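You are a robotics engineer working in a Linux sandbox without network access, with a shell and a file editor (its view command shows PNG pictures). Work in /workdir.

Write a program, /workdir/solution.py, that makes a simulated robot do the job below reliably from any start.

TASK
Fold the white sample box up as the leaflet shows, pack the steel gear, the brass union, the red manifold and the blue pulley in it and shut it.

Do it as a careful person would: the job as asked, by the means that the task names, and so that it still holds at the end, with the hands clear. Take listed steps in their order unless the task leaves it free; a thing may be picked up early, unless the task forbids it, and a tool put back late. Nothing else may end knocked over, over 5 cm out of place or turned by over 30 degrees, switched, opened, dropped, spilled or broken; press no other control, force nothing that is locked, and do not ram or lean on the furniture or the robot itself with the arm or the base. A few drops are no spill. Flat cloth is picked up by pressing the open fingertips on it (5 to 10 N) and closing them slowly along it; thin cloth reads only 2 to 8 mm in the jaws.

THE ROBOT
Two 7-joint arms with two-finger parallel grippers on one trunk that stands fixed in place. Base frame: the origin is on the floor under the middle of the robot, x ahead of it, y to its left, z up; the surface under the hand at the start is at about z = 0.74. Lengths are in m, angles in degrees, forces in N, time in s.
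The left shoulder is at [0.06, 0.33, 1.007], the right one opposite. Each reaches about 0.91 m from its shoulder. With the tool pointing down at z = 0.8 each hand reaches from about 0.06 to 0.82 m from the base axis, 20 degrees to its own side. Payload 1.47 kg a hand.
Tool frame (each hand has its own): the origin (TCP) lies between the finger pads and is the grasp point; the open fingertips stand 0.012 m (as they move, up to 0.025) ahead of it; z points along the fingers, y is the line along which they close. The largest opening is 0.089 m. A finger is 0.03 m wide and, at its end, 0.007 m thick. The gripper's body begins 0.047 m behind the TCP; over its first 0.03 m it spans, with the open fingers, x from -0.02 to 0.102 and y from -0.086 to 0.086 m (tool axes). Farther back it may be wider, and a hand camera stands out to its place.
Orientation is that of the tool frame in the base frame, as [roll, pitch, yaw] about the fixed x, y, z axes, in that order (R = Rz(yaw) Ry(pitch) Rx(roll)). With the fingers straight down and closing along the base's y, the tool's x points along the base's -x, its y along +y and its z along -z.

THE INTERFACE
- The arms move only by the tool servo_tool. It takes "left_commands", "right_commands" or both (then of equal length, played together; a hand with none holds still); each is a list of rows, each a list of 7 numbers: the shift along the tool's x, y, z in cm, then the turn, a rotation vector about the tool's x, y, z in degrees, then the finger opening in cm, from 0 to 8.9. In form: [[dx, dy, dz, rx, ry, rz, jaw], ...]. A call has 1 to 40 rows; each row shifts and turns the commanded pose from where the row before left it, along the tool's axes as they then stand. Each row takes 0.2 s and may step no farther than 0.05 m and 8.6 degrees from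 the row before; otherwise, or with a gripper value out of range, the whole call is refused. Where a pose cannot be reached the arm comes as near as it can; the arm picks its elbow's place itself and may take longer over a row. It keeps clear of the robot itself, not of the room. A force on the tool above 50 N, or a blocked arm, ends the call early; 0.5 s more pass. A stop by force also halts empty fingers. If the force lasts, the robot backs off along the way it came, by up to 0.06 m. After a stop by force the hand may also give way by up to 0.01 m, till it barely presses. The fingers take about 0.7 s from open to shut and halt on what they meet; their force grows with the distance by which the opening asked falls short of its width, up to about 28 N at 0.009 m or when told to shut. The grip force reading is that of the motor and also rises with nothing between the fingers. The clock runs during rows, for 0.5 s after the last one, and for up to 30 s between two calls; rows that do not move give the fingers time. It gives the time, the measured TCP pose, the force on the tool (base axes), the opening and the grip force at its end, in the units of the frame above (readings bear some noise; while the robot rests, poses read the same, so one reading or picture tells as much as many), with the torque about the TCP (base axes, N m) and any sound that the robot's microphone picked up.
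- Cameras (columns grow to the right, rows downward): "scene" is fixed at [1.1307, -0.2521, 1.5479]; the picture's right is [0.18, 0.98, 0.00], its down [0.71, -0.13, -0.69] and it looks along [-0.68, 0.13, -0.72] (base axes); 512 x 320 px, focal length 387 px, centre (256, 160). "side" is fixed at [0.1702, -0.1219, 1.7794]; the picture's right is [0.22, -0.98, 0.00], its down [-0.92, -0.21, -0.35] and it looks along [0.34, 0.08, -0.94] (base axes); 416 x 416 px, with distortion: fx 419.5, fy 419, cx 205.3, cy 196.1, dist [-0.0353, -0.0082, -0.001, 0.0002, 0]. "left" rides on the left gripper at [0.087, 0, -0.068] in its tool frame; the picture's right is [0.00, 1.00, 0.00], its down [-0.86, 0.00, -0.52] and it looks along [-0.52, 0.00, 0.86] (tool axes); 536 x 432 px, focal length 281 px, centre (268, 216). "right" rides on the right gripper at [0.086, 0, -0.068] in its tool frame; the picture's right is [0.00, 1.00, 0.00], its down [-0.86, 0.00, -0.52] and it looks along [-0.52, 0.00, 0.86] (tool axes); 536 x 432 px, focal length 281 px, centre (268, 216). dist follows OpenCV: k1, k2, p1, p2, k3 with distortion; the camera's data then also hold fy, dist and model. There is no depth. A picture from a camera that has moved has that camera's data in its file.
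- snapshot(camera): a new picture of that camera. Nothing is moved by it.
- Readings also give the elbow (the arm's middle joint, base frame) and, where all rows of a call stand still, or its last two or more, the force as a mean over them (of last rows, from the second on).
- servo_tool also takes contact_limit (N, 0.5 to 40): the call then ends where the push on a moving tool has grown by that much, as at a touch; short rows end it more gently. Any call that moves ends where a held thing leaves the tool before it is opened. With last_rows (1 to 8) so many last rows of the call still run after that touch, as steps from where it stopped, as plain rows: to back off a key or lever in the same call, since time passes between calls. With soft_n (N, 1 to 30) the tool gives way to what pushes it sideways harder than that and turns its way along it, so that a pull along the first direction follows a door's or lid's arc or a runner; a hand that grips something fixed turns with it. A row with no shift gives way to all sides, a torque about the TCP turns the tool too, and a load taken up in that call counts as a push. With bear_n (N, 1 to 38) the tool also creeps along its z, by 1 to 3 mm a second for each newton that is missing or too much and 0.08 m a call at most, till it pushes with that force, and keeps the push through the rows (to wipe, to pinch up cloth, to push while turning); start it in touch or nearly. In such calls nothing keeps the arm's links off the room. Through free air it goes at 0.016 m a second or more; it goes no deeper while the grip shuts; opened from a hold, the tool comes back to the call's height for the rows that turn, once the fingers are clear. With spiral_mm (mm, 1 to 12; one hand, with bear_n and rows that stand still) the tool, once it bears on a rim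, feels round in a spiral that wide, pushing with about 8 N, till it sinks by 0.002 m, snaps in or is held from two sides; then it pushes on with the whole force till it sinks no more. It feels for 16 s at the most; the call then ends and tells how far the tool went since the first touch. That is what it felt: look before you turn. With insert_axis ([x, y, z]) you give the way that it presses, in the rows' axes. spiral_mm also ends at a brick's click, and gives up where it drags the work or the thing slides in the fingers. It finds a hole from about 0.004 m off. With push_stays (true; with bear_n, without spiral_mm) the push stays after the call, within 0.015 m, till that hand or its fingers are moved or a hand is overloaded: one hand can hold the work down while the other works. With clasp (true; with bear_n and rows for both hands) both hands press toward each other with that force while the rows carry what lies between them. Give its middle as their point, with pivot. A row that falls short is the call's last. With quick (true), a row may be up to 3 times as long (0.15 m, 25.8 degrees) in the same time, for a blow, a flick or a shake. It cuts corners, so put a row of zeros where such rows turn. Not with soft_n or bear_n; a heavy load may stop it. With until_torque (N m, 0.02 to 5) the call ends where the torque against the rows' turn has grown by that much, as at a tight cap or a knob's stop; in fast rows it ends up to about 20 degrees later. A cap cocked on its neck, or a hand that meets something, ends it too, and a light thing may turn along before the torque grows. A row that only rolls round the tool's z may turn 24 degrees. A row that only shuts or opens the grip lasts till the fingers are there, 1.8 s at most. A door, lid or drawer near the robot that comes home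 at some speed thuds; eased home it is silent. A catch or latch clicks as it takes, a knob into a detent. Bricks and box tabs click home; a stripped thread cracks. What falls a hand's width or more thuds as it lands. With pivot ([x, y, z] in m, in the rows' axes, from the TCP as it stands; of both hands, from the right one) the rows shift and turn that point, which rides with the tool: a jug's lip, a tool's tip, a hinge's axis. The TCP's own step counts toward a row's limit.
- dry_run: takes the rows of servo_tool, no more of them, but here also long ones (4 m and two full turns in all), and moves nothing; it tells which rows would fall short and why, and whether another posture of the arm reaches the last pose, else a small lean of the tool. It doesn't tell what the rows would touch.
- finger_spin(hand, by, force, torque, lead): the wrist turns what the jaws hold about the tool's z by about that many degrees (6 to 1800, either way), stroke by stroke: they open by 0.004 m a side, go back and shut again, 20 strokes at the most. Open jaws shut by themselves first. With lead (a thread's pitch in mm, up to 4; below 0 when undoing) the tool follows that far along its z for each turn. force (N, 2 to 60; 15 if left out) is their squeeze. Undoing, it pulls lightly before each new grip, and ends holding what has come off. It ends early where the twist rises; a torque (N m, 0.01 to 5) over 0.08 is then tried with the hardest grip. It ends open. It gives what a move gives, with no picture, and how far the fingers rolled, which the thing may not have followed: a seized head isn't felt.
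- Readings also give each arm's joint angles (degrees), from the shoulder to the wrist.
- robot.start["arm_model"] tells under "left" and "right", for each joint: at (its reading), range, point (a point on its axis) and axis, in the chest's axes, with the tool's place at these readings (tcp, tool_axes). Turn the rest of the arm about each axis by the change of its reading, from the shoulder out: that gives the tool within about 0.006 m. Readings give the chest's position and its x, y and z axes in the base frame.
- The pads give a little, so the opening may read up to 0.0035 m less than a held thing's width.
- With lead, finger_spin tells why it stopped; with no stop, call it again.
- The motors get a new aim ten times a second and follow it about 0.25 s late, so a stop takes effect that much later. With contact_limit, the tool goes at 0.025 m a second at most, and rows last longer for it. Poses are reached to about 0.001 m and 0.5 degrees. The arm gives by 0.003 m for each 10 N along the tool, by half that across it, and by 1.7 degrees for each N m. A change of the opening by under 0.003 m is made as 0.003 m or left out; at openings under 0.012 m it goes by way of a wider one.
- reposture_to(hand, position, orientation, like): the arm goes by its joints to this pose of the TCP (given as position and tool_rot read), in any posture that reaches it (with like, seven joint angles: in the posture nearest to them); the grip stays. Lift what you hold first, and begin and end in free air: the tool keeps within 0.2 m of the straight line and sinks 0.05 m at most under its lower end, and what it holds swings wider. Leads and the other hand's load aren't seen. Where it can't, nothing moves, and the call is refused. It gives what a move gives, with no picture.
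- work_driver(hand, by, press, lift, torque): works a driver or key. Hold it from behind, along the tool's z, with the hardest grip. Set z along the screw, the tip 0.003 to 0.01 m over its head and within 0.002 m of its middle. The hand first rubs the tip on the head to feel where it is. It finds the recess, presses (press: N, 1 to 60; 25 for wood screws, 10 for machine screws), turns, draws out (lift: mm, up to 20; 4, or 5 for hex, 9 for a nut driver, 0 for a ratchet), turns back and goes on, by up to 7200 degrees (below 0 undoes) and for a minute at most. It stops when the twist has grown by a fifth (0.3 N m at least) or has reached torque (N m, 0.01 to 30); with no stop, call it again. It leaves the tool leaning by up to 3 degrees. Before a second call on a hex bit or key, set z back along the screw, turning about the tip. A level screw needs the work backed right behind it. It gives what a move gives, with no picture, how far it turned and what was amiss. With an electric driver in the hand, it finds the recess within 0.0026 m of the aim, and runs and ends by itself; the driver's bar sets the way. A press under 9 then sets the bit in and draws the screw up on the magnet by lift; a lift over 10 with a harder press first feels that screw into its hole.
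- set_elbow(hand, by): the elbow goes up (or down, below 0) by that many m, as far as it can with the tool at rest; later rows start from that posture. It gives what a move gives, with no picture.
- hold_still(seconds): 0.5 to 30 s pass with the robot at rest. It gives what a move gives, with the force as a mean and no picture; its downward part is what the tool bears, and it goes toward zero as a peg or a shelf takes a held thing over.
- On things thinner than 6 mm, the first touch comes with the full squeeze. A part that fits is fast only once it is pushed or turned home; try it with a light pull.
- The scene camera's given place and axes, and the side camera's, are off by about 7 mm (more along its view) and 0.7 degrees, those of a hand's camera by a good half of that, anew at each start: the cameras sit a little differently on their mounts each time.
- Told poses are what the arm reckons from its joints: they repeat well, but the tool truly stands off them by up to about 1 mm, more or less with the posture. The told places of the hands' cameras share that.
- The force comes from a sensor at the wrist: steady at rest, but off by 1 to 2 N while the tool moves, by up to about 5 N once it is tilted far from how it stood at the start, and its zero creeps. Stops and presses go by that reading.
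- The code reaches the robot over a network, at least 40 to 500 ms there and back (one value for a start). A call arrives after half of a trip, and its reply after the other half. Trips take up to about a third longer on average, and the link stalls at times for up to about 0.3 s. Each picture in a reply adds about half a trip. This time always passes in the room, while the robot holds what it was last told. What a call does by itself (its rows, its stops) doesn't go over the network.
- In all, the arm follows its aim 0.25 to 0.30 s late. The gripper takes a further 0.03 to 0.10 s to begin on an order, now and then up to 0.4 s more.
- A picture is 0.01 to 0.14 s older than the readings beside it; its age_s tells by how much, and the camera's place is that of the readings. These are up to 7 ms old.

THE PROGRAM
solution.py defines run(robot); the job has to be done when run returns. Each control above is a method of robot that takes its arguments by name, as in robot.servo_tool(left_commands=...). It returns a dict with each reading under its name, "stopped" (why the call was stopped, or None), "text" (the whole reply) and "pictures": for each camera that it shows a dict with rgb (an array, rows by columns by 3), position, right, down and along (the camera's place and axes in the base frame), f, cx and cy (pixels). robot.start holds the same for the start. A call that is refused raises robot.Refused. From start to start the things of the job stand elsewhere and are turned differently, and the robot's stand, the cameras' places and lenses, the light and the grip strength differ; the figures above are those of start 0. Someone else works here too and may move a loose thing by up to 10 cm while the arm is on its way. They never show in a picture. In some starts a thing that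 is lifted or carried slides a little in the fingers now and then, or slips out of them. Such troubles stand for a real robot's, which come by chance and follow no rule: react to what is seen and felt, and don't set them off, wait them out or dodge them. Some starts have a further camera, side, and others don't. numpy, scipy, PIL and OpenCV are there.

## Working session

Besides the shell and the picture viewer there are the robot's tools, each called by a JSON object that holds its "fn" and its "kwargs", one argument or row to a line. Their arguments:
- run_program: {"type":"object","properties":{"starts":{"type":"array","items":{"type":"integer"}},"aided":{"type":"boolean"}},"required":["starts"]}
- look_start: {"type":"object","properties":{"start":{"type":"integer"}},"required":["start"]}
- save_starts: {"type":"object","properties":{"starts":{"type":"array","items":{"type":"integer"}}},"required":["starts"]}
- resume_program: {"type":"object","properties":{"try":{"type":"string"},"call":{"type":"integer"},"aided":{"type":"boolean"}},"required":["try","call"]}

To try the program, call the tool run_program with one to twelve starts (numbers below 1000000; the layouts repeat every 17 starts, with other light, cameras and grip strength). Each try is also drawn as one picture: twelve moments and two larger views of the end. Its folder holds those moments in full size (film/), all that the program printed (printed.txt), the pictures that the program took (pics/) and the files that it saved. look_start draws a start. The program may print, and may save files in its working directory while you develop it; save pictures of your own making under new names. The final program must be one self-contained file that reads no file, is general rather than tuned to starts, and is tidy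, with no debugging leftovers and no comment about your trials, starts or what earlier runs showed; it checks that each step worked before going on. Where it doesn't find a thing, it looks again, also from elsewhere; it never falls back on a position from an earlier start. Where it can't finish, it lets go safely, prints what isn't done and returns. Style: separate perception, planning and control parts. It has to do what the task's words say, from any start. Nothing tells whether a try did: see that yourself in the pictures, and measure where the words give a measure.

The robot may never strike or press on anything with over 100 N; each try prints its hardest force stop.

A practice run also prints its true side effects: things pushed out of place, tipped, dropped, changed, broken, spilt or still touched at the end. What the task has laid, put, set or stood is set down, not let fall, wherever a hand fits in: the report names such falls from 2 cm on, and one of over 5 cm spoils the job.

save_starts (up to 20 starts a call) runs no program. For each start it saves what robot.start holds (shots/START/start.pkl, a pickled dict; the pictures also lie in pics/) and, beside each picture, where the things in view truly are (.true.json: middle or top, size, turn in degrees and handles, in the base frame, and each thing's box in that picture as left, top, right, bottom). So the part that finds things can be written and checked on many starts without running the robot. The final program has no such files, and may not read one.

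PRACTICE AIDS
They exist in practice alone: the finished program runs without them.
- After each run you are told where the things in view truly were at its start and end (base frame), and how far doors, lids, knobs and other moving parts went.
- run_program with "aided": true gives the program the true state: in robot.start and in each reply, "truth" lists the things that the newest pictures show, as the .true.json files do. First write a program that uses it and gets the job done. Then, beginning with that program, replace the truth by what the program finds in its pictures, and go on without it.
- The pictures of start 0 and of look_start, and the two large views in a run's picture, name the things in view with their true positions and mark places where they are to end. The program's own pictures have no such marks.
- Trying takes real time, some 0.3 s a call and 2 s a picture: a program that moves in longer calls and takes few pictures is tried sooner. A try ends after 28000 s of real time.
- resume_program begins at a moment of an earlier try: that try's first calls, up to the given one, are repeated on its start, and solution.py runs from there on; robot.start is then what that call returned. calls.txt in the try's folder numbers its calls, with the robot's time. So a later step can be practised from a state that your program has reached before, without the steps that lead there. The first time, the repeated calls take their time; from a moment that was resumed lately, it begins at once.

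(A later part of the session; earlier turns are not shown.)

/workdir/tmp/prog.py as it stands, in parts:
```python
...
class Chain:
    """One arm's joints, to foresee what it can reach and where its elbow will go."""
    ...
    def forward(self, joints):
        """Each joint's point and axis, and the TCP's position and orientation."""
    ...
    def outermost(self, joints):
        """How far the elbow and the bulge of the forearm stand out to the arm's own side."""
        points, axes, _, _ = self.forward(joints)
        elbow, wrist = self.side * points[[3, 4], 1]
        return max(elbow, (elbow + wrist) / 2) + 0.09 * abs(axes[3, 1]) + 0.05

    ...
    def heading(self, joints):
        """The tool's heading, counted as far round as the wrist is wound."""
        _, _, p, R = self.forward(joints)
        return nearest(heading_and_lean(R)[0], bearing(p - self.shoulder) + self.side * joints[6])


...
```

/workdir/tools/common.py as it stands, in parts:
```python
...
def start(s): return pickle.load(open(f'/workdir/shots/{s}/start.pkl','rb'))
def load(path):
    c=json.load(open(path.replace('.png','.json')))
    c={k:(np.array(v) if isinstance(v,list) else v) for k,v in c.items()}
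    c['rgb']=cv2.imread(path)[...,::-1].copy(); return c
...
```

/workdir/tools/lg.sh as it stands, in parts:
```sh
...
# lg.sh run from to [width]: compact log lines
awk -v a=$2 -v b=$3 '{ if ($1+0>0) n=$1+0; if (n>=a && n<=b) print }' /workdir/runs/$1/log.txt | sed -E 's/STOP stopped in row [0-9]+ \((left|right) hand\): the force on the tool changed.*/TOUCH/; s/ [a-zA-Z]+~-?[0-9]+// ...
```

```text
truly, at the start (base frame, m): white sample box middle [0.591, 0.085, 0.741], turned 28.0 degrees; steel gear middle [0.799, -0.221, 0.748], turned -155.0 degrees; white sample box inside top [0.59, 0.086, 0.743], turned 28.0 degrees; brass union middle [0.7, -0.169, 0.751], turned -33.0 degrees; red manifold middle [0.622, -0.206, 0.749], turned 117.0 degrees; blue pulley middle [0.463, -0.246, 0.749], turned -156.0 degrees; white sample box left back ear middle [0.431, 0.138, 0.741], turned to 0.0 degrees (shut 90.0, open 0.0); white sample box left side middle [0.487, 0.03, 0.741], turned to 0.0 degrees (shut 90.0, open 0.0); white sample box back wall middle [0.534, 0.193, 0.741], turned to 0.0 degrees (shut 90.0, open 0.0); white sample box left lid wing middle [0.383, 0.249, 0.741], turned to 0.0 degrees (shut 90.0, open 0.0); white sample box lid middle [0.479, 0.296, 0.741], turned to 0.0 degrees (shut 90.0, open 0.0); white sample box left front ear middle [0.545, -0.078, 0.741], turned to -0.0 degrees (shut 90.0, open 0.0); white sample box right back ear middle [0.637, 0.247, 0.741], turned to 0.0 degrees (shut 90.0, open 0.0); white sample box front wall middle [0.648, -0.023, 0.741], turned to -0.0 degrees (shut 90.0, open 0.0); white sample box right side middle [0.694, 0.139, 0.741], turned to 0.0 degrees (shut 90.0, open 0.0); white sample box right lid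 wing middle [0.572, 0.349, 0.741], turned to 0.0 degrees (shut 90.0, open 0.0)
truly, at the end (base frame, m): white sample box middle [0.507, 0.002, 0.741], turned 0.0 degrees; steel gear middle [0.543, 0.034, 0.751], turned -165.0 degrees; white sample box inside top [0.507, 0.004, 0.743], turned 0.0 degrees; brass union middle [0.473, -0.036, 0.754], turned -179.0 degrees; red manifold middle [0.545, -0.034, 0.752], turned -179.0 degrees; blue pulley middle [0.475, 0.033, 0.752], turned -156.0 degrees; white sample box wall top middle [0.507, -0.091, 0.793], turned to 82.0 degrees (shut 90.0, open 0.0); white sample box front wall middle [0.507, -0.094, 0.767], turned to 89.5 degrees (shut 90.0, open 0.0); white sample box inner wall middle [0.507, -0.087, 0.768], turned to 97.1 degrees (shut 90.0, open 0.0); white sample box lid flap middle [0.507, -0.084, 0.765], turned to 88.2 degrees (shut 90.0, open 0.0); white sample box left front ear middle [0.444, -0.091, 0.767], turned to 89.6 degrees (shut 90.0, open 0.0); white sample box right front ear middle [0.569, -0.091, 0.767], turned to 89.6 degrees (shut 90.0, open 0.0); white sample box lid middle [0.507, 0.007, 0.789], turned to 92.1 degrees (shut 90.0, open 0.0); white sample box left lid wing middle [0.422, 0.005, 0.769], turned to 96.3 degrees (shut 90.0, open 0.0); white sample box left side middle [0.415, 0.003, 0.767], turned to 89.4 degrees (shut 90.0, open 0.0); white sample box right side middle [0.599, 0.002, 0.767], turned to 89.4 degrees (shut 90.0, open 0.0)
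truly, parts that move: white sample box left back ear turns from 90 (shut) to 0 (open) degrees: 0 at the start, -69.6 to 158.3 on the way, 89.6 at the end; white sample box left side turns from 90 (shut) to 0 (open) degrees: 0 at the start, 0 to 158.1 on the way, 89.4 at the end; white sample box back wall turns from 90 (shut) to 0 (open) degrees: 0 at the start, -0.1 to 90.5 on the way, 90 at the end; white sample box left lid wing turns from 90 (shut) to 0 (open) degrees: 0 at the start, 0 to 161.2 on the way, 96.3 at the end; white sample box lid turns from 90 (shut) to 0 (open) degrees: 0 at the start, -1.6 to 92.1 on the way, 92.1 at the end; white sample box left front ear turns from 90 (shut) to 0 (open) degrees: -0 at the start, -69.6 to 165.6 on the way, 89.6 at the end; white sample box right back ear turns from 90 (shut) to 0 (open) degrees: 0 at the start, -72.7 to 158.3 on the way, 89.6 at the end; white sample box front wall turns from 90 (shut) to 0 (open) degrees: -0 at the start, -0 to 90.5 on the way, 89.5 at the end
brass union: the part slipped out of the fingers
turning the front ears in: an ear catches on the wall
on the way to look: stopped in row 8 (right hand): the arm was blocked (forearm on something outside); the commanded pose is now the measured one
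steel gear: the part slipped out of the fingers
brass union: the part slipped out of the fingers
brass union: the part slipped out of the fingers
The box is folded, packed and shut.
t 1134 calls 608 real 1600 NBE~90 NS=89 BW~90 NW=96 L=92 NFE=90 fBE~90 FW=90 fS~89 fW=96 F=88 IW=97 WT=82 fFE=90

start 6: the program ran to its end; ended at 1103 s after 517 calls; force stops 0; side effects: none; picture: runs/045_start6/film.png
truly, at the start (base frame, m): white sample box middle [0.599, 0.055, 0.741], turned -25.0 degrees; steel gear middle [0.618, -0.234, 0.748], turned -103.0 degrees; white sample box inside top [0.6, 0.056, 0.743], turned -25.0 degrees; brass union middle [0.588, -0.387, 0.751], turned -127.0 degrees; red manifold middle [0.528, -0.29, 0.749], turned 93.0 degrees; blue pulley middle [0.669, -0.316, 0.749], turned -5.0 degrees; white sample box left front ear middle [0.442, -0.008, 0.741], turned to -0.0 degrees (shut 90.0, open 0.0); white sample box left side middle [0.493, 0.103, 0.741], turned to 0.0 degrees (shut 90.0, open 0.0); white sample box front wall middle [0.549, -0.056, 0.741], turned to -0.0 degrees (shut 90.0, open 0.0); white sample box wall top middle [0.537, -0.083, 0.741], turned to -0.0 degrees (shut 90.0, open 0.0); white sample box inner wall middle [0.525, -0.109, 0.741], turned to 0.0 degrees (shut 90.0, open 0.0); white sample box left back ear middle [0.544, 0.214, 0.741], turned to 0.0 degrees (shut 90.0, open 0.0); white sample box back wall middle [0.65, 0.166, 0.741], turned to -0.0 degrees (shut 90.0, open 0.0); white sample box right front ear middle [0.655, -0.105, 0.741], turned to -0.0 degrees (shut 90.0, open 0.0)
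truly, at the end (base frame, m): white sample box middle [0.507, -0.001, 0.741], turned 0.0 degrees; steel gear middle [0.543, 0.034, 0.751], turned -104.0 degrees; white sample box inside top [0.507, 0.001, 0.743], turned 0.0 degrees; brass union middle [0.47, -0.035, 0.754], turned 180.0 degrees; red manifold middle [0.54, -0.035, 0.752], turned 0.0 degrees; blue pulley middle [0.47, 0.033, 0.752], turned -5.0 degrees; white sample box wall top middle [0.506, -0.095, 0.793], turned to 81.3 degrees (shut 90.0, open 0.0); white sample box front wall middle [0.506, -0.098, 0.767], turned to 89.5 degrees (shut 90.0, open 0.0); white sample box inner wall middle [0.506, -0.091, 0.768], turned to 97.8 degrees (shut 90.0, open 0.0); white sample box lid flap middle [0.506, -0.086, 0.765], turned to 85.4 degrees (shut 90.0, open 0.0); white sample box left front ear middle [0.444, -0.094, 0.767], turned to 89.6 degrees (shut 90.0, open 0.0); white sample box right front ear middle [0.569, -0.095, 0.767], turned to 89.6 degrees (shut 90.0, open 0.0); white sample box lid middle [0.507, 0.006, 0.789], turned to 94.4 degrees (shut 90.0, open 0.0); white sample box left lid wing middle [0.422, 0.004, 0.769], turned to 95.7 degrees (shut 90.0, open 0.0); white sample box right lid wing middle [0.592, 0.003, 0.769], turned to 96.2 degrees (shut 90.0, open 0.0); white sample box left side middle [0.415, -0.001, 0.767], turned to 89.6 degrees (shut 90.0, open 0.0)
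truly, parts that move: white sample box left front ear turns from 90 (shut) to 0 (open) degrees: -0 at the start, -70.8 to 165.7 on the way, 89.6 at the end; white sample box left side turns from 90 (shut) to 0 (open) degrees: 0 at the start, 0 to 158.4 on the way, 89.6 at the end; white sample box front wall turns from 90 (shut) to 0 (open) degrees: -0 at the start, -0 to 90.5 on the way, 89.5 at the end; white sample box wall top turns from 90 (shut) to 0 (open) degrees: -0 at the start, -0 to 97.8 on the way, 81.3 at the end; white sample box inner wall turns from 90 (shut) to 0 (open) degrees: 0 at the start, 0 to 108.8 on the way, 97.8 at the end; white sample box left back ear turns from 90 (shut) to 0 (open) degrees: 0 at the start, -70.8 to 159.3 on the way, 89.5 at the end; white sample box back wall turns from 90 (shut) to 0 (open) degrees: -0 at the start, -0 to 90.5 on the way, 87.7 at the end; white sample box right front ear turns from 90 (shut) to 0 (open) degrees: -0 at the start, -71 to 165.1 on the way, 89.6 at the end
turning the front ears in: an ear catches on the wall
on the way to look: stopped in row 8 (right hand): the arm was blocked (forearm on something outside); the commanded pose is now the measured one
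The box is folded, packed and shut.
t 1102 calls 517 real 1555 NFE=90 NS=90 FW=90 WT=81 IW=98 NBE~90 BW~88 fFE=90 NW=96 L=94 F=85 fS~90 fW=96 fBE~90

start 10: the program ran to its end; ended at 1057 s after 537 calls; force stops 0; side effects: none; picture: runs/045_start10/film.png
truly, at the start (base frame, m): white sample box middle [0.515, 0.129, 0.741], turned -15.0 degrees; steel gear middle [0.734, -0.241, 0.748], turned -74.0 degrees; white sample box inside top [0.515, 0.131, 0.743], turned -15.0 degrees; brass union middle [0.619, -0.251, 0.751], turned 117.0 degrees; red manifold middle [0.48, -0.192, 0.749], turned -81.0 degrees; blue pulley middle [0.464, -0.348, 0.749], turned -131.0 degrees; white sample box inner wall middle [0.468, -0.044, 0.741], turned to -0.0 degrees (shut 90.0, open 0.0); white sample box left side middle [0.401, 0.159, 0.741], turned to 0.0 degrees (shut 90.0, open 0.0); white sample box wall top middle [0.475, -0.017, 0.741], turned to -0.0 degrees (shut 90.0, open 0.0); white sample box left front ear middle [0.37, 0.041, 0.741], turned to -0.0 degrees (shut 90.0, open 0.0); white sample box front wall middle [0.483, 0.011, 0.741], turned to -0.0 degrees (shut 90.0, open 0.0); white sample box left back ear middle [0.433, 0.277, 0.741], turned to 0.0 degrees (shut 90.0, open 0.0); white sample box back wall middle [0.546, 0.247, 0.741], turned to -0.0 degrees (shut 90.0, open 0.0); white sample box right side middle [0.628, 0.099, 0.741], turned to 0.0 degrees (shut 90.0, open 0.0); white sample box right front ear middle [0.596, -0.02, 0.741], turned to -0.0 degrees (shut 90.0, open 0.0); white sample box right back ear middle [0.659, 0.216, 0.741], turned to 0.0 degrees (shut 90.0, open 0.0)
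truly, at the end (base frame, m): white sample box middle [0.472, 0.041, 0.741], turned -2.0 degrees; steel gear middle [0.508, 0.072, 0.751], turned -76.0 degrees; white sample box inside top [0.472, 0.042, 0.743], turned -2.0 degrees; brass union middle [0.434, 0.006, 0.754], turned 178.0 degrees; red manifold middle [0.504, 0.005, 0.752], turned -2.0 degrees; blue pulley middle [0.435, 0.075, 0.752], turned -133.0 degrees; white sample box wall top middle [0.469, -0.053, 0.793], turned to 82.0 degrees (shut 90.0, open 0.0); white sample box front wall middle [0.469, -0.056, 0.767], turned to 89.5 degrees (shut 90.0, open 0.0); white sample box inner wall middle [0.47, -0.049, 0.768], turned to 97.1 degrees (shut 90.0, open 0.0); white sample box lid flap middle [0.47, -0.044, 0.765], turned to 85.4 degrees (shut 90.0, open 0.0); white sample box right front ear middle [0.532, -0.055, 0.767], turned to 89.6 degrees (shut 90.0, open 0.0); white sample box left front ear middle [0.407, -0.051, 0.767], turned to 89.6 degrees (shut 90.0, open 0.0); white sample box lid middle [0.473, 0.048, 0.789], turned to 94.4 degrees (shut 90.0, open 0.0); white sample box right lid wing middle [0.557, 0.042, 0.769], turned to 96.7 degrees (shut 90.0, open 0.0); white sample box left lid wing middle [0.388, 0.048, 0.769], turned to 96.7 degrees (shut 90.0, open 0.0); white sample box right side middle [0.564, 0.038, 0.767], turned to 89.6 degrees (shut 90.0, open 0.0)
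truly, parts that move: white sample box inner wall turns from 90 (shut) to 0 (open) degrees: -0 at the start, -0 to 108.8 on the way, 97.1 at the end; white sample box left side turns from 90 (shut) to 0 (open) degrees: 0 at the start, 0 to 158.4 on the way, 89.6 at the end; white sample box wall top turns from 90 (shut) to 0 (open) degrees: -0 at the start, -0 to 98 on the way, 82 at the end; white sample box left front ear turns from 90 (shut) to 0 (open) degrees: -0 at the start, -70.7 to 163.1 on the way, 89.6 at the end; white sample box front wall turns from 90 (shut) to 0 (open) degrees: -0 at the start, -0 to 90.5 on the way, 89.5 at the end; white sample box left back ear turns from 90 (shut) to 0 (open) degrees: 0 at the start, -70.6 to 159.8 on the way, 89.6 at the end; white sample box back wall turns from 90 (shut) to 0 (open) degrees: -0 at the start, -0 to 90.5 on the way, 87.7 at the end; white sample box right side turns from 90 (shut) to 0 (open) degrees: 0 at the start, 0 to 158.2 on the way, 89.6 at the end
on the way to look: stopped in row 8 (right hand): the arm was blocked (forearm on something outside); the commanded pose is now the measured one
red manifold: the part slipped out of the fingers
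red manifold: the part slipped out of the fingers
The box is folded, packed and shut.
t 1056 calls 537 real 1486 IW=97 NS~90 WT=82 NFE=90 FW=90 NBE~90 BW~88 fS=90 fFE=90 fBE~90 L=94 NW=97 fW=97 F=85

start 12: the program ran to its end; ended at 1078 s after 516 calls; force stops 0; side effects: none; picture: runs/045_start12/film.png
truly, at the start (base frame, m): white sample box middle [0.602, 0.074, 0.741], turned -8.0 degrees; steel gear middle [0.63, -0.246, 0.748], turned 160.0 degrees; white sample box inside top [0.602, 0.076, 0.743], turned -8.0 degrees; brass union middle [0.723, -0.12, 0.751], turned -92.0 degrees; red manifold middle [0.516, -0.173, 0.749], turned 79.0 degrees; blue pulley middle [0.713, -0.215, 0.749], turned 161.0 degrees; white sample box left side middle [0.486, 0.09, 0.741], turned to 0.0 degrees (shut 90.0, open 0.0); white sample box left back ear middle [0.503, 0.211, 0.741], turned to 0.0 degrees (shut 90.0, open 0.0); white sample box left front ear middle [0.47, -0.031, 0.741], turned to -0.0 degrees (shut 90.0, open 0.0); white sample box back wall middle [0.619, 0.195, 0.741], turned to -0.0 degrees (shut 90.0, open 0.0); white sample box front wall middle [0.586, -0.047, 0.741], turned to -0.0 degrees (shut 90.0, open 0.0); white sample box wall top middle [0.582, -0.075, 0.741], turned to -0.0 degrees (shut 90.0, open 0.0); white sample box inner wall middle [0.578, -0.104, 0.741], turned to 0.0 degrees (shut 90.0, open 0.0); white sample box left lid wing middle [0.529, 0.329, 0.741], turned to 0.0 degrees (shut 90.0, open 0.0); white sample box right side middle [0.718, 0.058, 0.741], turned to 0.0 degrees (shut 90.0, open 0.0); white sample box lid middle [0.635, 0.311, 0.741], turned to 0.0 degrees (shut 90.0, open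 0.0)
truly, at the end (base frame, m): white sample box middle [0.471, 0.039, 0.741], turned -1.0 degrees; steel gear middle [0.508, 0.073, 0.751], turned 144.0 degrees; white sample box inside top [0.471, 0.04, 0.743], turned -1.0 degrees; brass union middle [0.434, 0.006, 0.754], turned 180.0 degrees; red manifold middle [0.506, 0.005, 0.752], turned -1.0 degrees; blue pulley middle [0.437, 0.073, 0.752], turned 144.0 degrees; white sample box wall top middle [0.47, -0.055, 0.793], turned to 81.5 degrees (shut 90.0, open 0.0); white sample box front wall middle [0.47, -0.058, 0.767], turned to 89.5 degrees (shut 90.0, open 0.0); white sample box inner wall middle [0.471, -0.051, 0.768], turned to 97.6 degrees (shut 90.0, open 0.0); white sample box lid flap middle [0.471, -0.047, 0.765], turned to 85.6 degrees (shut 90.0, open 0.0); white sample box left front ear middle [0.408, -0.054, 0.767], turned to 89.6 degrees (shut 90.0, open 0.0); white sample box right front ear middle [0.533, -0.055, 0.767], turned to 89.6 degrees (shut 90.0, open 0.0); white sample box lid middle [0.471, 0.045, 0.789], turned to 94.2 degrees (shut 90.0, open 0.0); white sample box left lid wing middle [0.387, 0.044, 0.769], turned to 96.3 degrees (shut 90.0, open 0.0); white sample box right lid wing middle [0.557, 0.042, 0.769], turned to 94.3 degrees (shut 90.0, open 0.0); white sample box left side middle [0.38, 0.04, 0.767], turned to 89.6 degrees (shut 90.0, open 0.0)
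truly, parts that move: white sample box left side turns from 90 (shut) to 0 (open) degrees: 0 at the start, 0 to 158.1 on the way, 89.6 at the end; white sample box left back ear turns from 90 (shut) to 0 (open) degrees: 0 at the start, -69.7 to 159.1 on the way, 89.5 at the end; white sample box left front ear turns from 90 (shut) to 0 (open) degrees: -0 at the start, -69.7 to 165.6 on the way, 89.6 at the end; white sample box back wall turns from 90 (shut) to 0 (open) degrees: -0 at the start, -0 to 90.5 on the way, 87.9 at the end; white sample box front wall turns from 90 (shut) to 0 (open) degrees: -0 at the start, -0 to 90.5 on the way, 89.5 at the end; white sample box wall top turns from 90 (shut) to 0 (open) degrees: -0 at the start, -0 to 98 on the way, 81.5 at the end; white sample box inner wall turns from 90 (shut) to 0 (open) degrees: 0 at the start, 0 to 108.6 on the way, 97.6 at the end; white sample box left lid wing turns from 90 (shut) to 0 (open) degrees: 0 at the start, 0 to 162.2 on the way, 96.3 at the end
The box is folded, packed and shut.
t 1077 calls 516 real 1465 NS=90 NBE~90 NFE=90 BW~88 FW=90 WT=82 IW=98 NW=96 fS~90 L=94 F=86 fFE=90 fW=94 fBE~90

start 14: the program ran to its end; ended at 1533 s after 789 calls; force stops 0; side effects: none; picture: runs/045_start14/film.png
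truly, at the start (base frame, m): white sample box middle [0.499, 0.113, 0.741], turned -1.0 degrees; steel gear middle [0.381, -0.194, 0.748], turned -68.0 degrees; white sample box inside top [0.499, 0.115, 0.743], turned -1.0 degrees; brass union middle [0.498, -0.322, 0.751], turned -174.0 degrees; red manifold middle [0.493, -0.144, 0.749], turned 37.0 degrees; blue pulley middle [0.579, -0.279, 0.749], turned -67.0 degrees; white sample box left side middle [0.382, 0.116, 0.741], turned to 0.0 degrees (shut 90.0, open 0.0); white sample box front wall middle [0.497, -0.009, 0.741], turned to -0.0 degrees (shut 90.0, open 0.0); white sample box left front ear middle [0.38, -0.007, 0.741], turned to -0.0 degrees (shut 90.0, open 0.0); white sample box wall top middle [0.496, -0.038, 0.741], turned to -0.0 degrees (shut 90.0, open 0.0); white sample box back wall middle [0.502, 0.235, 0.741], turned to -0.0 degrees (shut 90.0, open 0.0); white sample box inner wall middle [0.496, -0.066, 0.741], turned to 0.0 degrees (shut 90.0, open 0.0); white sample box left back ear middle [0.385, 0.237, 0.741], turned to 0.0 degrees (shut 90.0, open 0.0); white sample box right side middle [0.616, 0.111, 0.741], turned to 0.0 degrees (shut 90.0, open 0.0); white sample box right front ear middle [0.614, -0.012, 0.741], turned to -0.0 degrees (shut 90.0, open 0.0); white sample box right back ear middle [0.619, 0.233, 0.741], turned to 0.0 degrees (shut 90.0, open 0.0)
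truly, at the end (base frame, m): white sample box middle [0.474, 0.043, 0.741], turned 0.0 degrees; steel gear middle [0.381, -0.194, 0.748], turned -68.0 degrees; white sample box inside top [0.474, 0.044, 0.743], turned 0.0 degrees; brass union middle [0.498, -0.322, 0.751], turned -174.0 degrees; red manifold middle [0.649, -0.201, 0.749], turned 37.0 degrees; blue pulley middle [0.579, -0.279, 0.749], turned -67.0 degrees; white sample box lid flap middle [0.474, 0.369, 0.828], turned to 58.8 degrees (shut 90.0, open 0.0); white sample box left lid wing middle [0.39, 0.274, 0.803], turned to 97.3 degrees (shut 90.0, open 0.0); white sample box right lid wing middle [0.559, 0.274, 0.803], turned to 95.1 degrees (shut 90.0, open 0.0); white sample box lid middle [0.474, 0.276, 0.782], turned to -1.4 degrees (shut 90.0, open 0.0); white sample box wall top middle [0.473, -0.051, 0.793], turned to 81.1 degrees (shut 90.0, open 0.0); white sample box left front ear middle [0.411, -0.05, 0.767], turned to 89.6 degrees (shut 90.0, open 0.0); white sample box front wall middle [0.473, -0.054, 0.767], turned to 89.5 degrees (shut 90.0, open 0.0); white sample box inner wall middle [0.473, -0.047, 0.768], turned to 98.0 degrees (shut 90.0, open 0.0); white sample box back wall middle [0.474, 0.164, 0.749], turned to 17.6 degrees (shut 90.0, open 0.0); white sample box right front ear middle [0.536, -0.051, 0.768], turned to 89.6 degrees (shut 90.0, open 0.0)
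truly, parts that move: white sample box left side turns from 90 (shut) to 0 (open) degrees: 0 at the start, 0 to 157.6 on the way, 90 at the end; white sample box front wall turns from 90 (shut) to 0 (open) degrees: -0 at the start, -0 to 90.5 on the way, 89.5 at the end; white sample box left front ear turns from 90 (shut) to 0 (open) degrees: -0 at the start, -68.1 to 166.5 on the way, 89.6 at the end; white sample box wall top turns from 90 (shut) to 0 (open) degrees: -0 at the start, -0 to 97.7 on the way, 81.1 at the end; white sample box back wall turns from 90 (shut) to 0 (open) degrees: -0 at the start, -0 to 59.8 on the way, 17.6 at the end; white sample box inner wall turns from 90 (shut) to 0 (open) degrees: 0 at the start, 0 to 108.7 on the way, 98 at the end; white sample box left back ear turns from 90 (shut) to 0 (open) degrees: 0 at the start, -68.1 to 159.6 on the way, 86.1 at the end; white sample box right side turns from 90 (shut) to 0 (open) degrees: 0 at the start, 0 to 158.1 on the way, 88.8 at the end
on the way to look: stopped in row 8 (right hand): the arm was blocked (forearm on something outside); the commanded pose is now the measured one
on the way to look: stopped in row 3 (right hand): the arm was blocked (forearm on something outside); the commanded pose is now the measured one
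steel gear: the right hand does not get to its place
on the way to look: stopped in row 14 (right hand): the arm was blocked (forearm on something outside); the commanded pose is now the measured one
steel gear: the steel gear is not found under the hand
steel gear: the steel gear is not found under the hand
steel gear: the steel gear is not found under the hand
steel gear: the steel gear is not found under the hand
steel gear: the steel gear is not found under the hand
steel gear: the steel gear is not found under the hand
steel gear: the steel gear is not found under the hand
steel gear: the steel gear is not found under the hand
steel gear: the steel gear is not found under the hand
Stopped: the steel gear does not get into the box. Not done: packing the parts, shutting the lid.
t 1533 calls 783 real 1875 NS~90 FW=90 NFE=90 WT=81 BW=18 IW=98 NBE~86 fS~89 fFE=90 fBE~82 L=-1 fW=95 NW=97 F=59
```

```bash
cd /workdir && for s in 15 5 3 6 10 14; do echo "== $s $(grep '## spot' runs/045_start$s/log.txt | cut -c1-110)"; grep -B3 'forearm on' runs/045_start$s/log.txt | grep -v '^##' | sed -E 's/ [a-zA-Z]+[~=]-?[0-9]+//g; s/ F\[[^]]*\]//g; s/STOP stopped in/STOP/' | cut -c1-170; done
```

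```text
== 15 ## spot [0.415 0.06  0.74 ] -10 edge 0.256 {'right': np.float32(-0.464), 'left': np.float32(0.7560001)}
34 80 pick_up<carry  |r [36.3 -236.9 37.0] w25 o95 s25 | 417 53 -24.0  
35 82 travel<set_down  |r [143.6 -240.1 37.8] w25 o-36 s39 | 417 53 -24.0  
36 83 set_down<carry  |r [143.7 -240.3 29.6] w25 o-41 s39 | 417 53 -24.0  
37 84 touch<set_down  |r [146.7 -240.5 23.4] w25 o-43 s40 | 417 53 -24.0  STOP row 1 (right hand): the arm was blocked (forearm on something outside); the com
--
505 920 reposture<travel  |r [-0.7 -154.1 76.3] w0 o-29 s29 | 418 56 -13.0 
506 921 reposture<travel  |r [-0.7 -154.0 76.5] w0 o-4 s29 | 418 56 -13.0 
507 922 reposture<travel  |r [-0.6 -153.9 76.7] w0 o11 s15 | 418 56 -13.0 
508 924 travel<views_from  |l [-2.5 142.0 187.8] w0 o0 s50 |r [-6.8 -128.4 171.5] w0 o-32 s21 | 418 56 -13.0 STOP row 5 (right hand): the arm was blocked (forearm on some
== 5 ## spot [0.47 0.04 0.74] 0 edge 0.356 {'right': np.float32(-0.464), 'left': np.float32(0.7560001)}
278 537 reposture<travel  |r [-32.8 215.9 104.7] w0 o249 s24 | 473 38 -1.0 
279 539 travel<part_hands  |l [78.3 389.6 115.0] w25 o0 s80 |r [-32.2 104.9 125.1] w0 o168 s14 | 473 38 -1.0 
280 540 reposture<travel  |r [-32.1 105.0 125.0] w0 o151 s11 | 473 38 -1.0 
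281 543 travel<views_from  |l [-66.7 321.7 218.0] w0 o0 s53 |r [-71.4 -83.1 181.3] w0 o-39 s26 | 473 38 -1.0 STOP row 8 (right hand): the arm was blocked (forearm on some
== 3 ## spot [0.5  0.   0.74] 0 edge 0.404 {'right': np.float32(-0.464), 'left': np.float32(0.75200003)}
352 637 let_go<crease  |r [-32.9 214.6 106.4] w0 o218 s17 | 509 -2 0.0 
353 639 travel<part_hands  |l [77.1 389.7 114.6] w25 o0 s87 |r [-31.7 104.0 125.7] w0 o141 s8 | 509 -2 0.0 
354 640 reposture<travel  |r [-31.8 104.6 126.1] w0 o136 s10 | 509 -2 0.0 
355 642 travel<views_from  |l [-67.7 321.3 217.2] w0 o0 s59 |r [-52.0 -79.1 195.8] w0 o-40 s12 | 509 -2 0.0 STOP row 8 (right hand): the arm was blocked (forearm on somet
== 6 ## spot [0.505 0.    0.74 ] 0 edge 0.404 {'right': np.float32(-0.464), 'left': np.float32(0.7640001)}
303 633 reposture<travel  |r [-27.5 215.1 105.5] w0 o216 s16 | 507 -4 0.0 
304 636 travel<part_hands  |l [84.6 389.0 115.1] w25 o0 s88 |r [-27.9 105.8 126.0] w0 o139 s11 | 507 -4 0.0 
305 637 reposture<travel  |r [-28.0 105.4 125.6] w0 o136 s12 | 507 -4 0.0 
306 639 travel<views_from  |l [-61.0 324.4 217.9] w0 o0 s60 |r [-52.2 -74.5 196.1] w0 o-40 s14 | 507 -4 0.0 STOP row 8 (right hand): the arm was blocked (forearm on somet
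== 10 ## spot [0.47 0.04 0.74] 0 edge 0.356 {'right': np.float32(-0.468), 'left': np.float32(0.7560001)}
274 538 let_go<crease  |r [-30.2 211.4 106.7] w0 o246 s19 | 472 41 -2.0 
275 540 travel<part_hands  |l [78.5 390.2 114.6] w25 o0 s82 |r [-28.1 101.9 126.8] w0 o166 s18 | 472 41 -2.0 
276 541 reposture<travel  |r [-29.0 101.4 126.4] w0 o160 s16 | 472 41 -2.0 
277 543 travel<views_from  |l [-66.1 322.7 218.7] w0 o0 s55 |r [-50.3 -81.5 197.4] w0 o-36 s25 | 472 41 -2.0 STOP row 8 (right hand): the arm was blocked (forearm on some
== 14 ## spot [0.47 0.04 0.74] 0 edge 0.356 {'right': np.float32(-0.464), 'left': np.float32(0.7560001)}
278 515 reposture<travel  |r [-30.1 214.2 106.4] w0 o247 s22 | 474 41 0.0 
279 516 travel<part_hands  |l [82.2 389.9 114.2] w25 o0 s80 |r [-29.7 103.8 126.6] w0 o167 s15 | 474 41 0.0 
280 518 reposture<travel  |r [-30.5 103.7 126.6] w0 o150 s10 | 474 41 0.0 
281 520 travel<views_from  |l [-63.9 324.1 217.4] w0 o0 s53 |r [-63.6 -80.4 190.2] w0 o-41 s25 | 474 41 0.0 STOP row 8 (right hand): the arm was blocked (forearm on somet
--
   agreement 0.57
   agreement 0.57
284 524 reposture<travel  |r [-64.0 -80.3 190.0] w0 o-25 s19 | 474 41 0.0 
285 526 travel<views_from  |l [-60.7 319.9 233.1] w0 o0 s55 |r [-61.8 -81.2 201.2] w0 o-32 s21 | 474 41 0.0 STOP row 3 (right hand): the arm was blocked (forearm on somet
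--
418 771 grip<carry  |r [5.1 350.3 109.8] w83 o318 s26 | 474 43 0.0 
419 772 withdraw<withdraw  |r [4.0 348.8 128.9] w83 o322 s23 | 474 43 0.0 
420 777 travel<views_from  |r [5.4 -35.7 235.5] w0 o-30 s50 | 474 43 0.0 STOP row 14 (right hand): the arm was blocked (forearm on something outside); the co
```

```bash
cd /workdir && cat > tmp/q5.py <<'EOF'
import pickle,numpy as np,sys
exec(open('/workdir/tmp/prog.py').read())
np.set_printoptions(precision=0,suppress=True,linewidth=200)
for r,lo,hi in (('045_start5',250,281),('045_start3',324,355),('045_start15',26,37),('045_start15',490,508),('045_start14',405,420)):
    d=pickle.load(open(f'runs/{r}/dev.pkl','rb')); s=r.split('start')[1]
    st=pickle.load(open(f'shots/{s}/start.pkl','rb'))
    c=Chain('right',st['arm_model']['right'],np.array(st['chest position'])); print(r)
    for n,w,h,k in d['q']:
        if lo<=n<=hi and ('right_commands' in k or k.get('hand')=='right'):
            q=np.array(h['right'][3]); pts=c.forward(q)[0]
            print(' ',n,w,q,'elbow',pts[3]*1000,'p',np.array(h['right'][0])*1000,'hd %.0f'%c.heading(q),'out %.0f'%(1000*c.outermost(q)))
EOF
tools/py tmp/q5.py
```

```text
045_start5
  250 travel [-102.    1.  132.  115.   -1.   66.  120.] elbow [ 105. -308. 1300.] p [ 471. -104.  982.] hd -91 out 437
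  253 reposture [-79.   2. 109. 115.  -2.  66. 121.] elbow [ 107. -312. 1300.] p [ 471. -104.  982.] hd -91 out 440
  254 travel [-107.  -19.  156.  117.   37.   26. -158.] elbow [ 122. -200. 1267.] p [439. 133. 882.] hd 179 out 307
  255 reposture [ -95.  -22.  143.  116.   45.   29. -164.] elbow [ 105. -184. 1263.] p [439. 133. 883.] hd 179 out 291
  256 travel [ -96.  -40.  146.   94.   48.   34. -155.] elbow [ 114. -114. 1204.] p [440. 243. 862.] hd 179 out 211
  259 hold [-102.  -48.  154.   93.   54.   26. -161.] elbow [ 133.  -92. 1170.] p [441. 244. 778.] hd 179 out 184
  260 touch [-102.  -49.  154.   92.   55.   26. -162.] elbow [ 135.  -89. 1165.] p [441. 244. 769.] hd 179 out 181
  261 hold_down [-104.  -48.  157.   94.   59.   23. -167.] elbow [ 140.  -92. 1167.] p [441. 242. 767.] hd 179 out 185
  262 hold_down [-104.  -48.  157.   94.   59.   23. -167.] elbow [ 140.  -93. 1167.] p [441. 242. 767.] hd 179 out 185
  277 let_go [ -96.  -40.  145.   93.   48.   35. -154.] elbow [ 113. -114. 1204.] p [441. 244. 867.] hd 179 out 211
  278 reposture [-100.  -38.  151.   94.   42.   33. -152.] elbow [ 124. -122. 1210.] p [440. 245. 867.] hd 179 out 220
  279 travel [-100.  -20.  148.  116.   41.   28. -161.] elbow [ 112. -193. 1266.] p [439. 134. 887.] hd 179 out 301
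  280 reposture [-114.  -18.  164.  117.   31.   25. -154.] elbow [ 130. -210. 1270.] p [439. 134. 887.] hd 179 out 318
  281 travel [-110.   18.  146.  143.    3.   35. -150.] elbow [  69. -388. 1299.] p [397. -52. 944.] hd 183 out 508
045_start3
  324 travel [-92. -21. 103. 123.  25.  55.  -3.] elbow [ 114. -215. 1276.] p [ 511. -199.  889.] hd 1 out 347
  325 reposture [-102.  -12.  116.  124.   14.   52.    6.] elbow [ 124. -258. 1289.] p [ 511. -200.  890.] hd 0 out 394
  326 travel [-83. -11. 101. 111.  12.  67. 102.] elbow [ 103. -257. 1292.] p [ 509. -145.  982.] hd -89 out 391
  329 travel [-116.  -18.  159.  118.   38.   27. -167.] elbow [ 137. -215. 1270.] p [473.  91. 881.] hd 181 out 329
  330 travel [-111.  -34.  159.   98.   38.   30. -157.] elbow [ 150. -146. 1222.] p [472. 202. 861.] hd 181 out 250
  333 hold [-116.  -42.  167.   98.   45.   22. -164.] elbow [ 175. -124. 1188.] p [473. 201. 776.] hd 181 out 226
  334 touch [-116.  -43.  167.   97.   45.   21. -165.] elbow [ 177. -122. 1185.] p [472. 202. 769.] hd 181 out 224
  335 hold_down [-119.  -43.  170.   98.   49.   18. -169.] elbow [ 183. -126. 1186.] p [472. 200. 767.] hd 181 out 229
  336 hold_down [-119.  -43.  170.   98.   49.   19. -169.] elbow [ 183. -126. 1186.] p [472. 200. 767.] hd 181 out 229
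  352 let_go [-110.  -34.  158.   98.   38.   32. -157.] elbow [ 148. -146. 1223.] p [473. 203. 868.] hd 181 out 251
  353 travel [-113.  -18.  156.  117.   39.   29. -167.] elbow [ 133. -214. 1271.] p [474.  92. 888.] hd 181 out 328
  354 reposture [-117.  -17.  160.  117.   36.   28. -165.] elbow [ 137. -218. 1272.] p [474.  93. 888.] hd 181 out 333
  355 travel [-112.   16.  140.  138.   12.   36. -163.] elbow [  76. -381. 1300.] p [454. -91. 958.] hd 181 out 509
045_start15
  27 reposture [ 93.   9. -77.  98.   9.  80. 104.] elbow [ 108. -269. 1294.] p [ 520. -153. 1062.] hd -90 out 405
  28 reposture [ 97.  28. -94.  97.  28.  86.  90.] elbow [  97. -190. 1267.] p [ 520. -153. 1063.] hd -90 out 319
  29 travel [ 151.   29. -122.  152.   33.   49.   18.] elbow [ -22. -232. 1276.] p [ 354. -178.  854.] hd -16 out 357
  31 travel [ 140.   18. -107.  155.   31.   34.   21.] elbow [  36. -244. 1291.] p [ 354. -178.  797.] hd -16 out 367
  32 pick_up [122.   9. -91. 157.  21.  25.  29.] elbow [  81. -265. 1297.] p [ 354. -178.  770.] hd -16 out 391
  33 grip [122.   9. -91. 157.  21.  25.  28.] elbow [  81. -265. 1297.] p [ 355. -178.  770.] hd -16 out 391
  34 pick_up [ 144.   17. -112.  156.   29.   34.   22.] elbow [  33. -250. 1292.] p [ 354. -178.  802.] hd -16 out 374
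  35 travel [ 127.  -13. -113.  142.  -21.   35.   46.] elbow [ 149. -369. 1288.] p [ 450. -225.  803.] hd -16 out 505
  36 set_down [ 129.  -15. -116.  142.  -24.   34.   48.] elbow [ 157. -375. 1285.] p [ 450. -225.  795.] hd -16 out 510
  37 touch [ 132.  -16. -119.  142.  -28.   33.   51.] elbow [ 164. -376. 1282.] p [ 453. -226.  788.] hd -15 out 512
045_start15
  492 let_go [-62.  -8. 102. 142.  37.  29. 112.] elbow [  81. -260. 1295.] p [395. -42. 836.] hd -103 out 378
  493 shut_lid [-31. -17.  65. 149.  47.  36.  99.] elbow [  29. -256. 1294.] p [ 381. -101.  847.] hd -103 out 379
  495 shut_lid [-36.   8.  73. 145.   6.  21. 134.] elbow [ 134. -322. 1295.] p [394. -46. 826.] hd -103 out 443
  497 shut_lid [-87.  15. 116. 152.  -6.  24. 138.] elbow [ 110. -382. 1296.] p [ 381. -100.  840.] hd -103 out 507
  505 reposture [-91.  13. 121. 152.  -1.  24. 134.] elbow [ 105. -372. 1298.] p [ 381. -100.  840.] hd -103 out 498
  506 reposture [-108.    9.  139.  152.   11.   25.  125.] elbow [  90. -347. 1303.] p [ 381. -100.  840.] hd -103 out 473
  507 reposture [-127.    7.  160.  152.   19.   26.  119.] elbow [  81. -332. 1304.] p [ 381. -100.  840.] hd -103 out 458
  508 travel [-119.   18.  154.  142.    2.   43.  137.] elbow [  59. -379. 1301.] p [381. -73. 935.] hd -102 out 501
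045_start14
  405 let_go [ 28.  18.  12. 117.  21.  35.  22.] elbow [ 177. -256. 1270.] p [473.  53. 865.] hd -0 out 375
  406 reposture [ 20.  18.  20. 117.  17.  34.  25.] elbow [ 184. -265. 1270.] p [473.  53. 865.] hd -0 out 384
  407 reposture [  1.  22.  40. 117.   3.  33.  35.] elbow [ 207. -294. 1263.] p [473.  53. 865.] hd -0 out 412
  408 travel [-19.   0.  48. 114.  -0.  66. 119.] elbow [ 106. -305. 1300.] p [ 473. -102.  982.] hd -90 out 433
  412 reposture [-19.   0.  48. 114.  -0.  66. 119.] elbow [ 106. -305. 1300.] p [ 473. -101.  982.] hd -90 out 433
  413 reposture [-19.   0.  48. 114.  -0.  66. 119.] elbow [ 106. -305. 1300.] p [ 473. -101.  982.] hd -90 out 433
  414 reposture [-19.   0.  48. 114.  -0.  66. 119.] elbow [ 106. -305. 1300.] p [ 473. -101.  982.] hd -90 out 433
  415 reposture [-19.   0.  48. 114.  -0.  66. 119.] elbow [ 106. -305. 1300.] p [ 473. -101.  982.] hd -90 out 433
  416 travel [ 54.  79.  41.  23. -53.  58.  34.] elbow [ 204.  -70. 1024.] p [474. 388. 862.] hd 39 out 151
  418 grip [ 54.  79.  41.  23. -53.  57.  35.] elbow [ 204.  -70. 1024.] p [474. 388. 862.] hd 39 out 151
  419 withdraw [ 55.  78.  41.  20. -52.  60.  33.] elbow [ 200.  -68. 1028.] p [473. 387. 882.] hd 39 out 147
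  420 travel [-75.  18. 115. 131. -25.  30.  16.] elbow [ 124. -383. 1293.] p [471.  -1. 997.] hd 40 out 499
```

```bash
cd /workdir && cat > tmp/q6.py <<'EOF'
import pickle,numpy as np,sys,glob
np.set_printoptions(precision=0,suppress=True,linewidth=200)
bad=0;tot=0
for r in sorted(glob.glob('runs/045_*')):
    d=pickle.load(open(f'{r}/dev.pkl','rb')); prev=None
    for n,w,h,k in d['q']:
        if w=='reposture':
            q=np.array(h[k['hand']][3]); tot+=1
            if abs(q-k['like']).max()>6:
                bad+=1
                if bad<25: print(r[5:],n,k['hand'],'from',np.array(prev[k['hand']][3]),'like',np.array(k['like']),'got',q)
        prev=h
print(bad,tot)
EOF
tools/py tmp/q6.py; grep -n -E '## (parts|look)' runs/045_start14/log.txt | cut -c1-260 | awk 'NR<8 || NR>18' | head -24
```

```text
045_start0 3 left from [  54.    7.  -17.  104.    2.   69. -144.] like [  79.    9.  -44.  104.    6.   70. -147.] got [  73.    8.  -37.  104.    5.   70. -146.]
045_start0 9 right from [ -9.   1.  26. 101.  -0.  79. -73.] like [  3.   1.  15. 101.  -0.  79. -73.] got [ -9.   1.  26. 101.  -0.  79. -73.]
045_start0 10 right from [ -9.   1.  26. 101.  -0.  79. -73.] like [ 25.   1.  -8. 101.  -0.  79. -73.] got [ -9.   1.  26. 101.  -0.  79. -73.]
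045_start0 11 right from [ -9.   1.  26. 101.  -0.  79. -73.] like [ 48.   1. -31. 101.   0.  79. -73.] got [ -9.   1.  26. 101.  -0.  79. -73.]
045_start0 12 right from [ -9.   1.  26. 101.  -0.  79. -73.] like [ 70.   1. -53. 101.   1.  79. -73.] got [ -9.   1.  26. 101.  -0.  79. -73.]
045_start0 13 right from [ -9.   1.  26. 101.  -0.  79. -73.] like [ 92.   2. -76. 101.   2.  79. -74.] got [ 83.   1. -66. 101.   1.  79. -74.]
045_start0 27 left from [-52.  -4.  62. 103.   3.  78. -80.] like [-31.  -2.  43. 103.   2.  78. -79.] got [-40.  -3.  52. 103.   2.  78. -79.]
045_start0 424 right from [-40.  -1.  68. 115.   1.  66. 119.] like [-18.  -1.  46. 115.   0.  66. 120.] got [-40.  -1.  68. 115.   1.  66. 119.]
045_start0 425 right from [-40.  -1.  68. 115.   1.  66. 119.] like [  5.  -1.  23. 115.   0.  66. 120.] got [-22.  -1.  50. 115.   0.  66. 120.]
045_start0 426 right from [-22.  -1.  50. 115.   0.  66. 120.] like [ 28.  -1.   0. 115.  -0.  66. 120.] got [-22.  -1.  50. 115.   0.  66. 120.]
045_start0 444 right from [-29.  -1.  57. 115.   1.  66. 119.] like [-17.  -1.  45. 115.   0.  65. 120.] got [-29.  -1.  57. 115.   1.  66. 119.]
045_start0 445 right from [-29.  -1.  57. 115.   1.  66. 119.] like [  5.  -1.  23. 115.  -0.  65. 120.] got [-29.  -1.  57. 115.   1.  66. 119.]
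045_start10 9 right from [ -3.   0.  20. 101.  -0.  79. -73.] like [ 20.   0.  -2. 101.   0.  79. -73.] got [ -3.   0.  20. 101.  -0.  79. -73.]
045_start10 10 right from [ -3.   0.  20. 101.  -0.  79. -73.] like [ 42.   1. -25. 101.   0.  79. -73.] got [ -3.   0.  20. 101.  -0.  79. -73.]
045_start10 11 right from [ -3.   0.  20. 101.  -0.  79. -73.] like [ 65.   1. -48. 101.   1.  79. -73.] got [ -3.   0.  20. 101.  -0.  79. -73.]
045_start10 12 right from [ -3.   0.  20. 101.  -0.  79. -73.] like [ 87.   1. -71. 101.   1.  79. -74.] got [ 36.   1. -20. 101.   0.  79. -73.]
045_start10 23 left from [-62.  -5.  72. 103.   5.  79. -81.] like [-40.  -2.  52. 103.   2.  79. -79.] got [-48.  -3.  60. 103.   2.  79. -80.]
045_start10 24 left from [-48.  -3.  60. 103.   2.  79. -80.] like [-17.  -2.  30. 103.   1.  79. -78.] got [-34.  -2.  46. 103.   2.  79. -79.]
045_start10 38 right from [ 14.   4.   3. 132.  -0.  43. -80.] like [ 37.   5. -19. 132.   2.  43. -82.] got [ 26.   4.  -8. 132.   1.  43. -81.]
045_start10 132 left from [-25.   1.  21. 113.  -0.  66.  85.] like [ -2.   1.  -2. 113.   0.  66.  85.] got [-25.   1.  21. 113.  -0.  66.  85.]
045_start10 133 left from [-25.   1.  21. 113.  -0.  66.  85.] like [ 20.   1. -25. 113.   1.  66.  85.] got [ 14.   1. -19. 113.   0.  66.  85.]
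045_start10 134 left from [ 14.   1. -19. 113.   0.  66.  85.] like [ 43.   2. -47. 113.   1.  66.  84.] got [ 14.   1. -18. 113.   0.  66.  85.]
045_start10 160 right from [ 31.   2.   5. 133.  -0.  44. 127.] like [ 19.   2.  17. 133.  -1.  44. 128.] got [ 31.   2.   5. 133.  -0.  44. 127.]
045_start10 161 right from [ 31.   2.   5. 133.  -0.  44. 127.] like [ -3.   3.  39. 133.  -3.  44. 129.] got [ 11.   2.  25. 133.  -2.  44. 128.]
219 930
27:## parts gear [426.5, 605.5] 0 fit 0.58; union [-0.3, 0.0] 0 fit 0.79; manifold [0.7, -0.2] -0 fit 0.95; pulley [-0.2, -0.1] 0 fit 0.94;
28:## look 499 112 -1.1 err 0.2 -1.1 -0.1 
35:## parts gear [426.5, 605.5] 0 fit 0.58; union [-0.3, 0.0] 0 fit 0.79; manifold [2.0, 0.8] -1 fit 0.93; pulley [-0.2, -0.1] 0 fit 0.94;
52:## look 499 112 -1.1 err 0.1 -0.8 -0.1 
72:## look 473 41 0.3 err -0.4 -0.4 0.3 
110:## look 474 39 -0.1 err -0.1 -0.6 -0.1 fS 95/94 fBE -38/~-39 fFE -40/-39
146:## look 473 39 -0.1 err 0.4 -1.0 -0.1 fS 94/94 fBE -38/~-39 fFE -40/-39 NS 94/94 NBE -37/~-38 NFE -40/-38
484:## parts union [1.5, -0.2] 1 fit 0.83; manifold [1.5, -0.1] -1 fit 0.94; pulley [1.2, -0.2] 0 fit 0.93; gear [-1.5, -0.2] 0 fit 0.86;
489:## parts union [1.5, -0.2] 1 fit 0.83; manifold [1.5, -0.1] -1 fit 0.94; pulley [1.2, -0.2] 0 fit 0.93; gear [-1.5, -0.2] 0 fit 0.86;
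492:## parts union [0.3, 0.6] 0 fit 0.84; manifold [1.4, 1.3] 0 fit 0.92; pulley [-0.0, 0.4] 0 fit 0.92;
497:## parts union [1.2, -0.6] 0 fit 0.87; manifold [1.2, -0.3] -0 fit 0.93; pulley [-0.0, 0.4] 0 fit 0.92;
500:## parts union [1.2, -0.6] 0 fit 0.87; manifold [1.5, -0.1] -1 fit 0.93; pulley [1.2, -0.3] 0 fit 0.94; gear [-1.6, -0.5] 0 fit 0.86;
505:## parts union [1.2, -0.6] 0 fit 0.87; manifold [1.5, -0.1] -1 fit 0.93; pulley [1.2, -0.3] 0 fit 0.94; gear [-1.6, -0.5] 0 fit 0.86;
508:## parts union [0.8, 0.9] 0 fit 0.81; manifold [1.3, 1.2] 0 fit 0.92; pulley [0.0, 0.4] 0 fit 0.93;
513:## parts union [1.6, -0.3] 0 fit 0.79; manifold [0.9, -0.1] -0 fit 0.94; pulley [0.0, 0.4] 0 fit 0.93;
517:## parts union [1.6, -0.3] 0 fit 0.79; manifold [1.4, -0.2] -1 fit 0.94; pulley [1.3, -0.5] 0 fit 0.94; gear [-1.4, -0.2] 0 fit 0.86;
522:## parts union [1.6, -0.3] 0 fit 0.79; manifold [1.4, -0.2] -1 fit 0.94; pulley [1.3, -0.5] 0 fit 0.94; gear [-1.4, -0.2] 0 fit 0.86;
528:## parts union [0.1, 0.1] -1 fit 0.85; manifold [1.7, 1.0] -0 fit 0.93; pulley [0.3, 0.1] 0 fit 0.92;
533:## parts union [1.2, 0.1] 2 fit 0.82; manifold [1.0, -0.2] 0 fit 0.95; pulley [-0.4, -0.2] 0 fit 0.91;
536:## parts union [1.2, 0.1] 2 fit 0.82; manifold [1.8, 0.2] -1 fit 0.94; pulley [1.5, -0.1] 0 fit 0.94; gear [-1.4, -0.3] 0 fit 0.86;
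541:## parts union [1.2, 0.1] 2 fit 0.82; manifold [1.8, 0.2] -1 fit 0.94; pulley [1.5, -0.1] 0 fit 0.94; gear [-1.4, -0.3] 0 fit 0.86;
544:## parts union [1.3, -0.5] 1 fit 0.84; manifold [1.8, 0.8] -1 fit 0.91; pulley [0.2, -0.0] 0 fit 0.94;
549:## parts union [1.6, -0.1] -0 fit 0.80; manifold [0.9, -0.2] -0 fit 0.93; pulley [0.2, -0.0] 0 fit 0.94;
553:## parts union [1.6, -0.1] -0 fit 0.80; manifold [1.5, 0.1] -1 fit 0.94; pulley [1.2, 0.0] 0 fit 0.93; gear [-1.4, -0.2] 0 fit 0.84;
```

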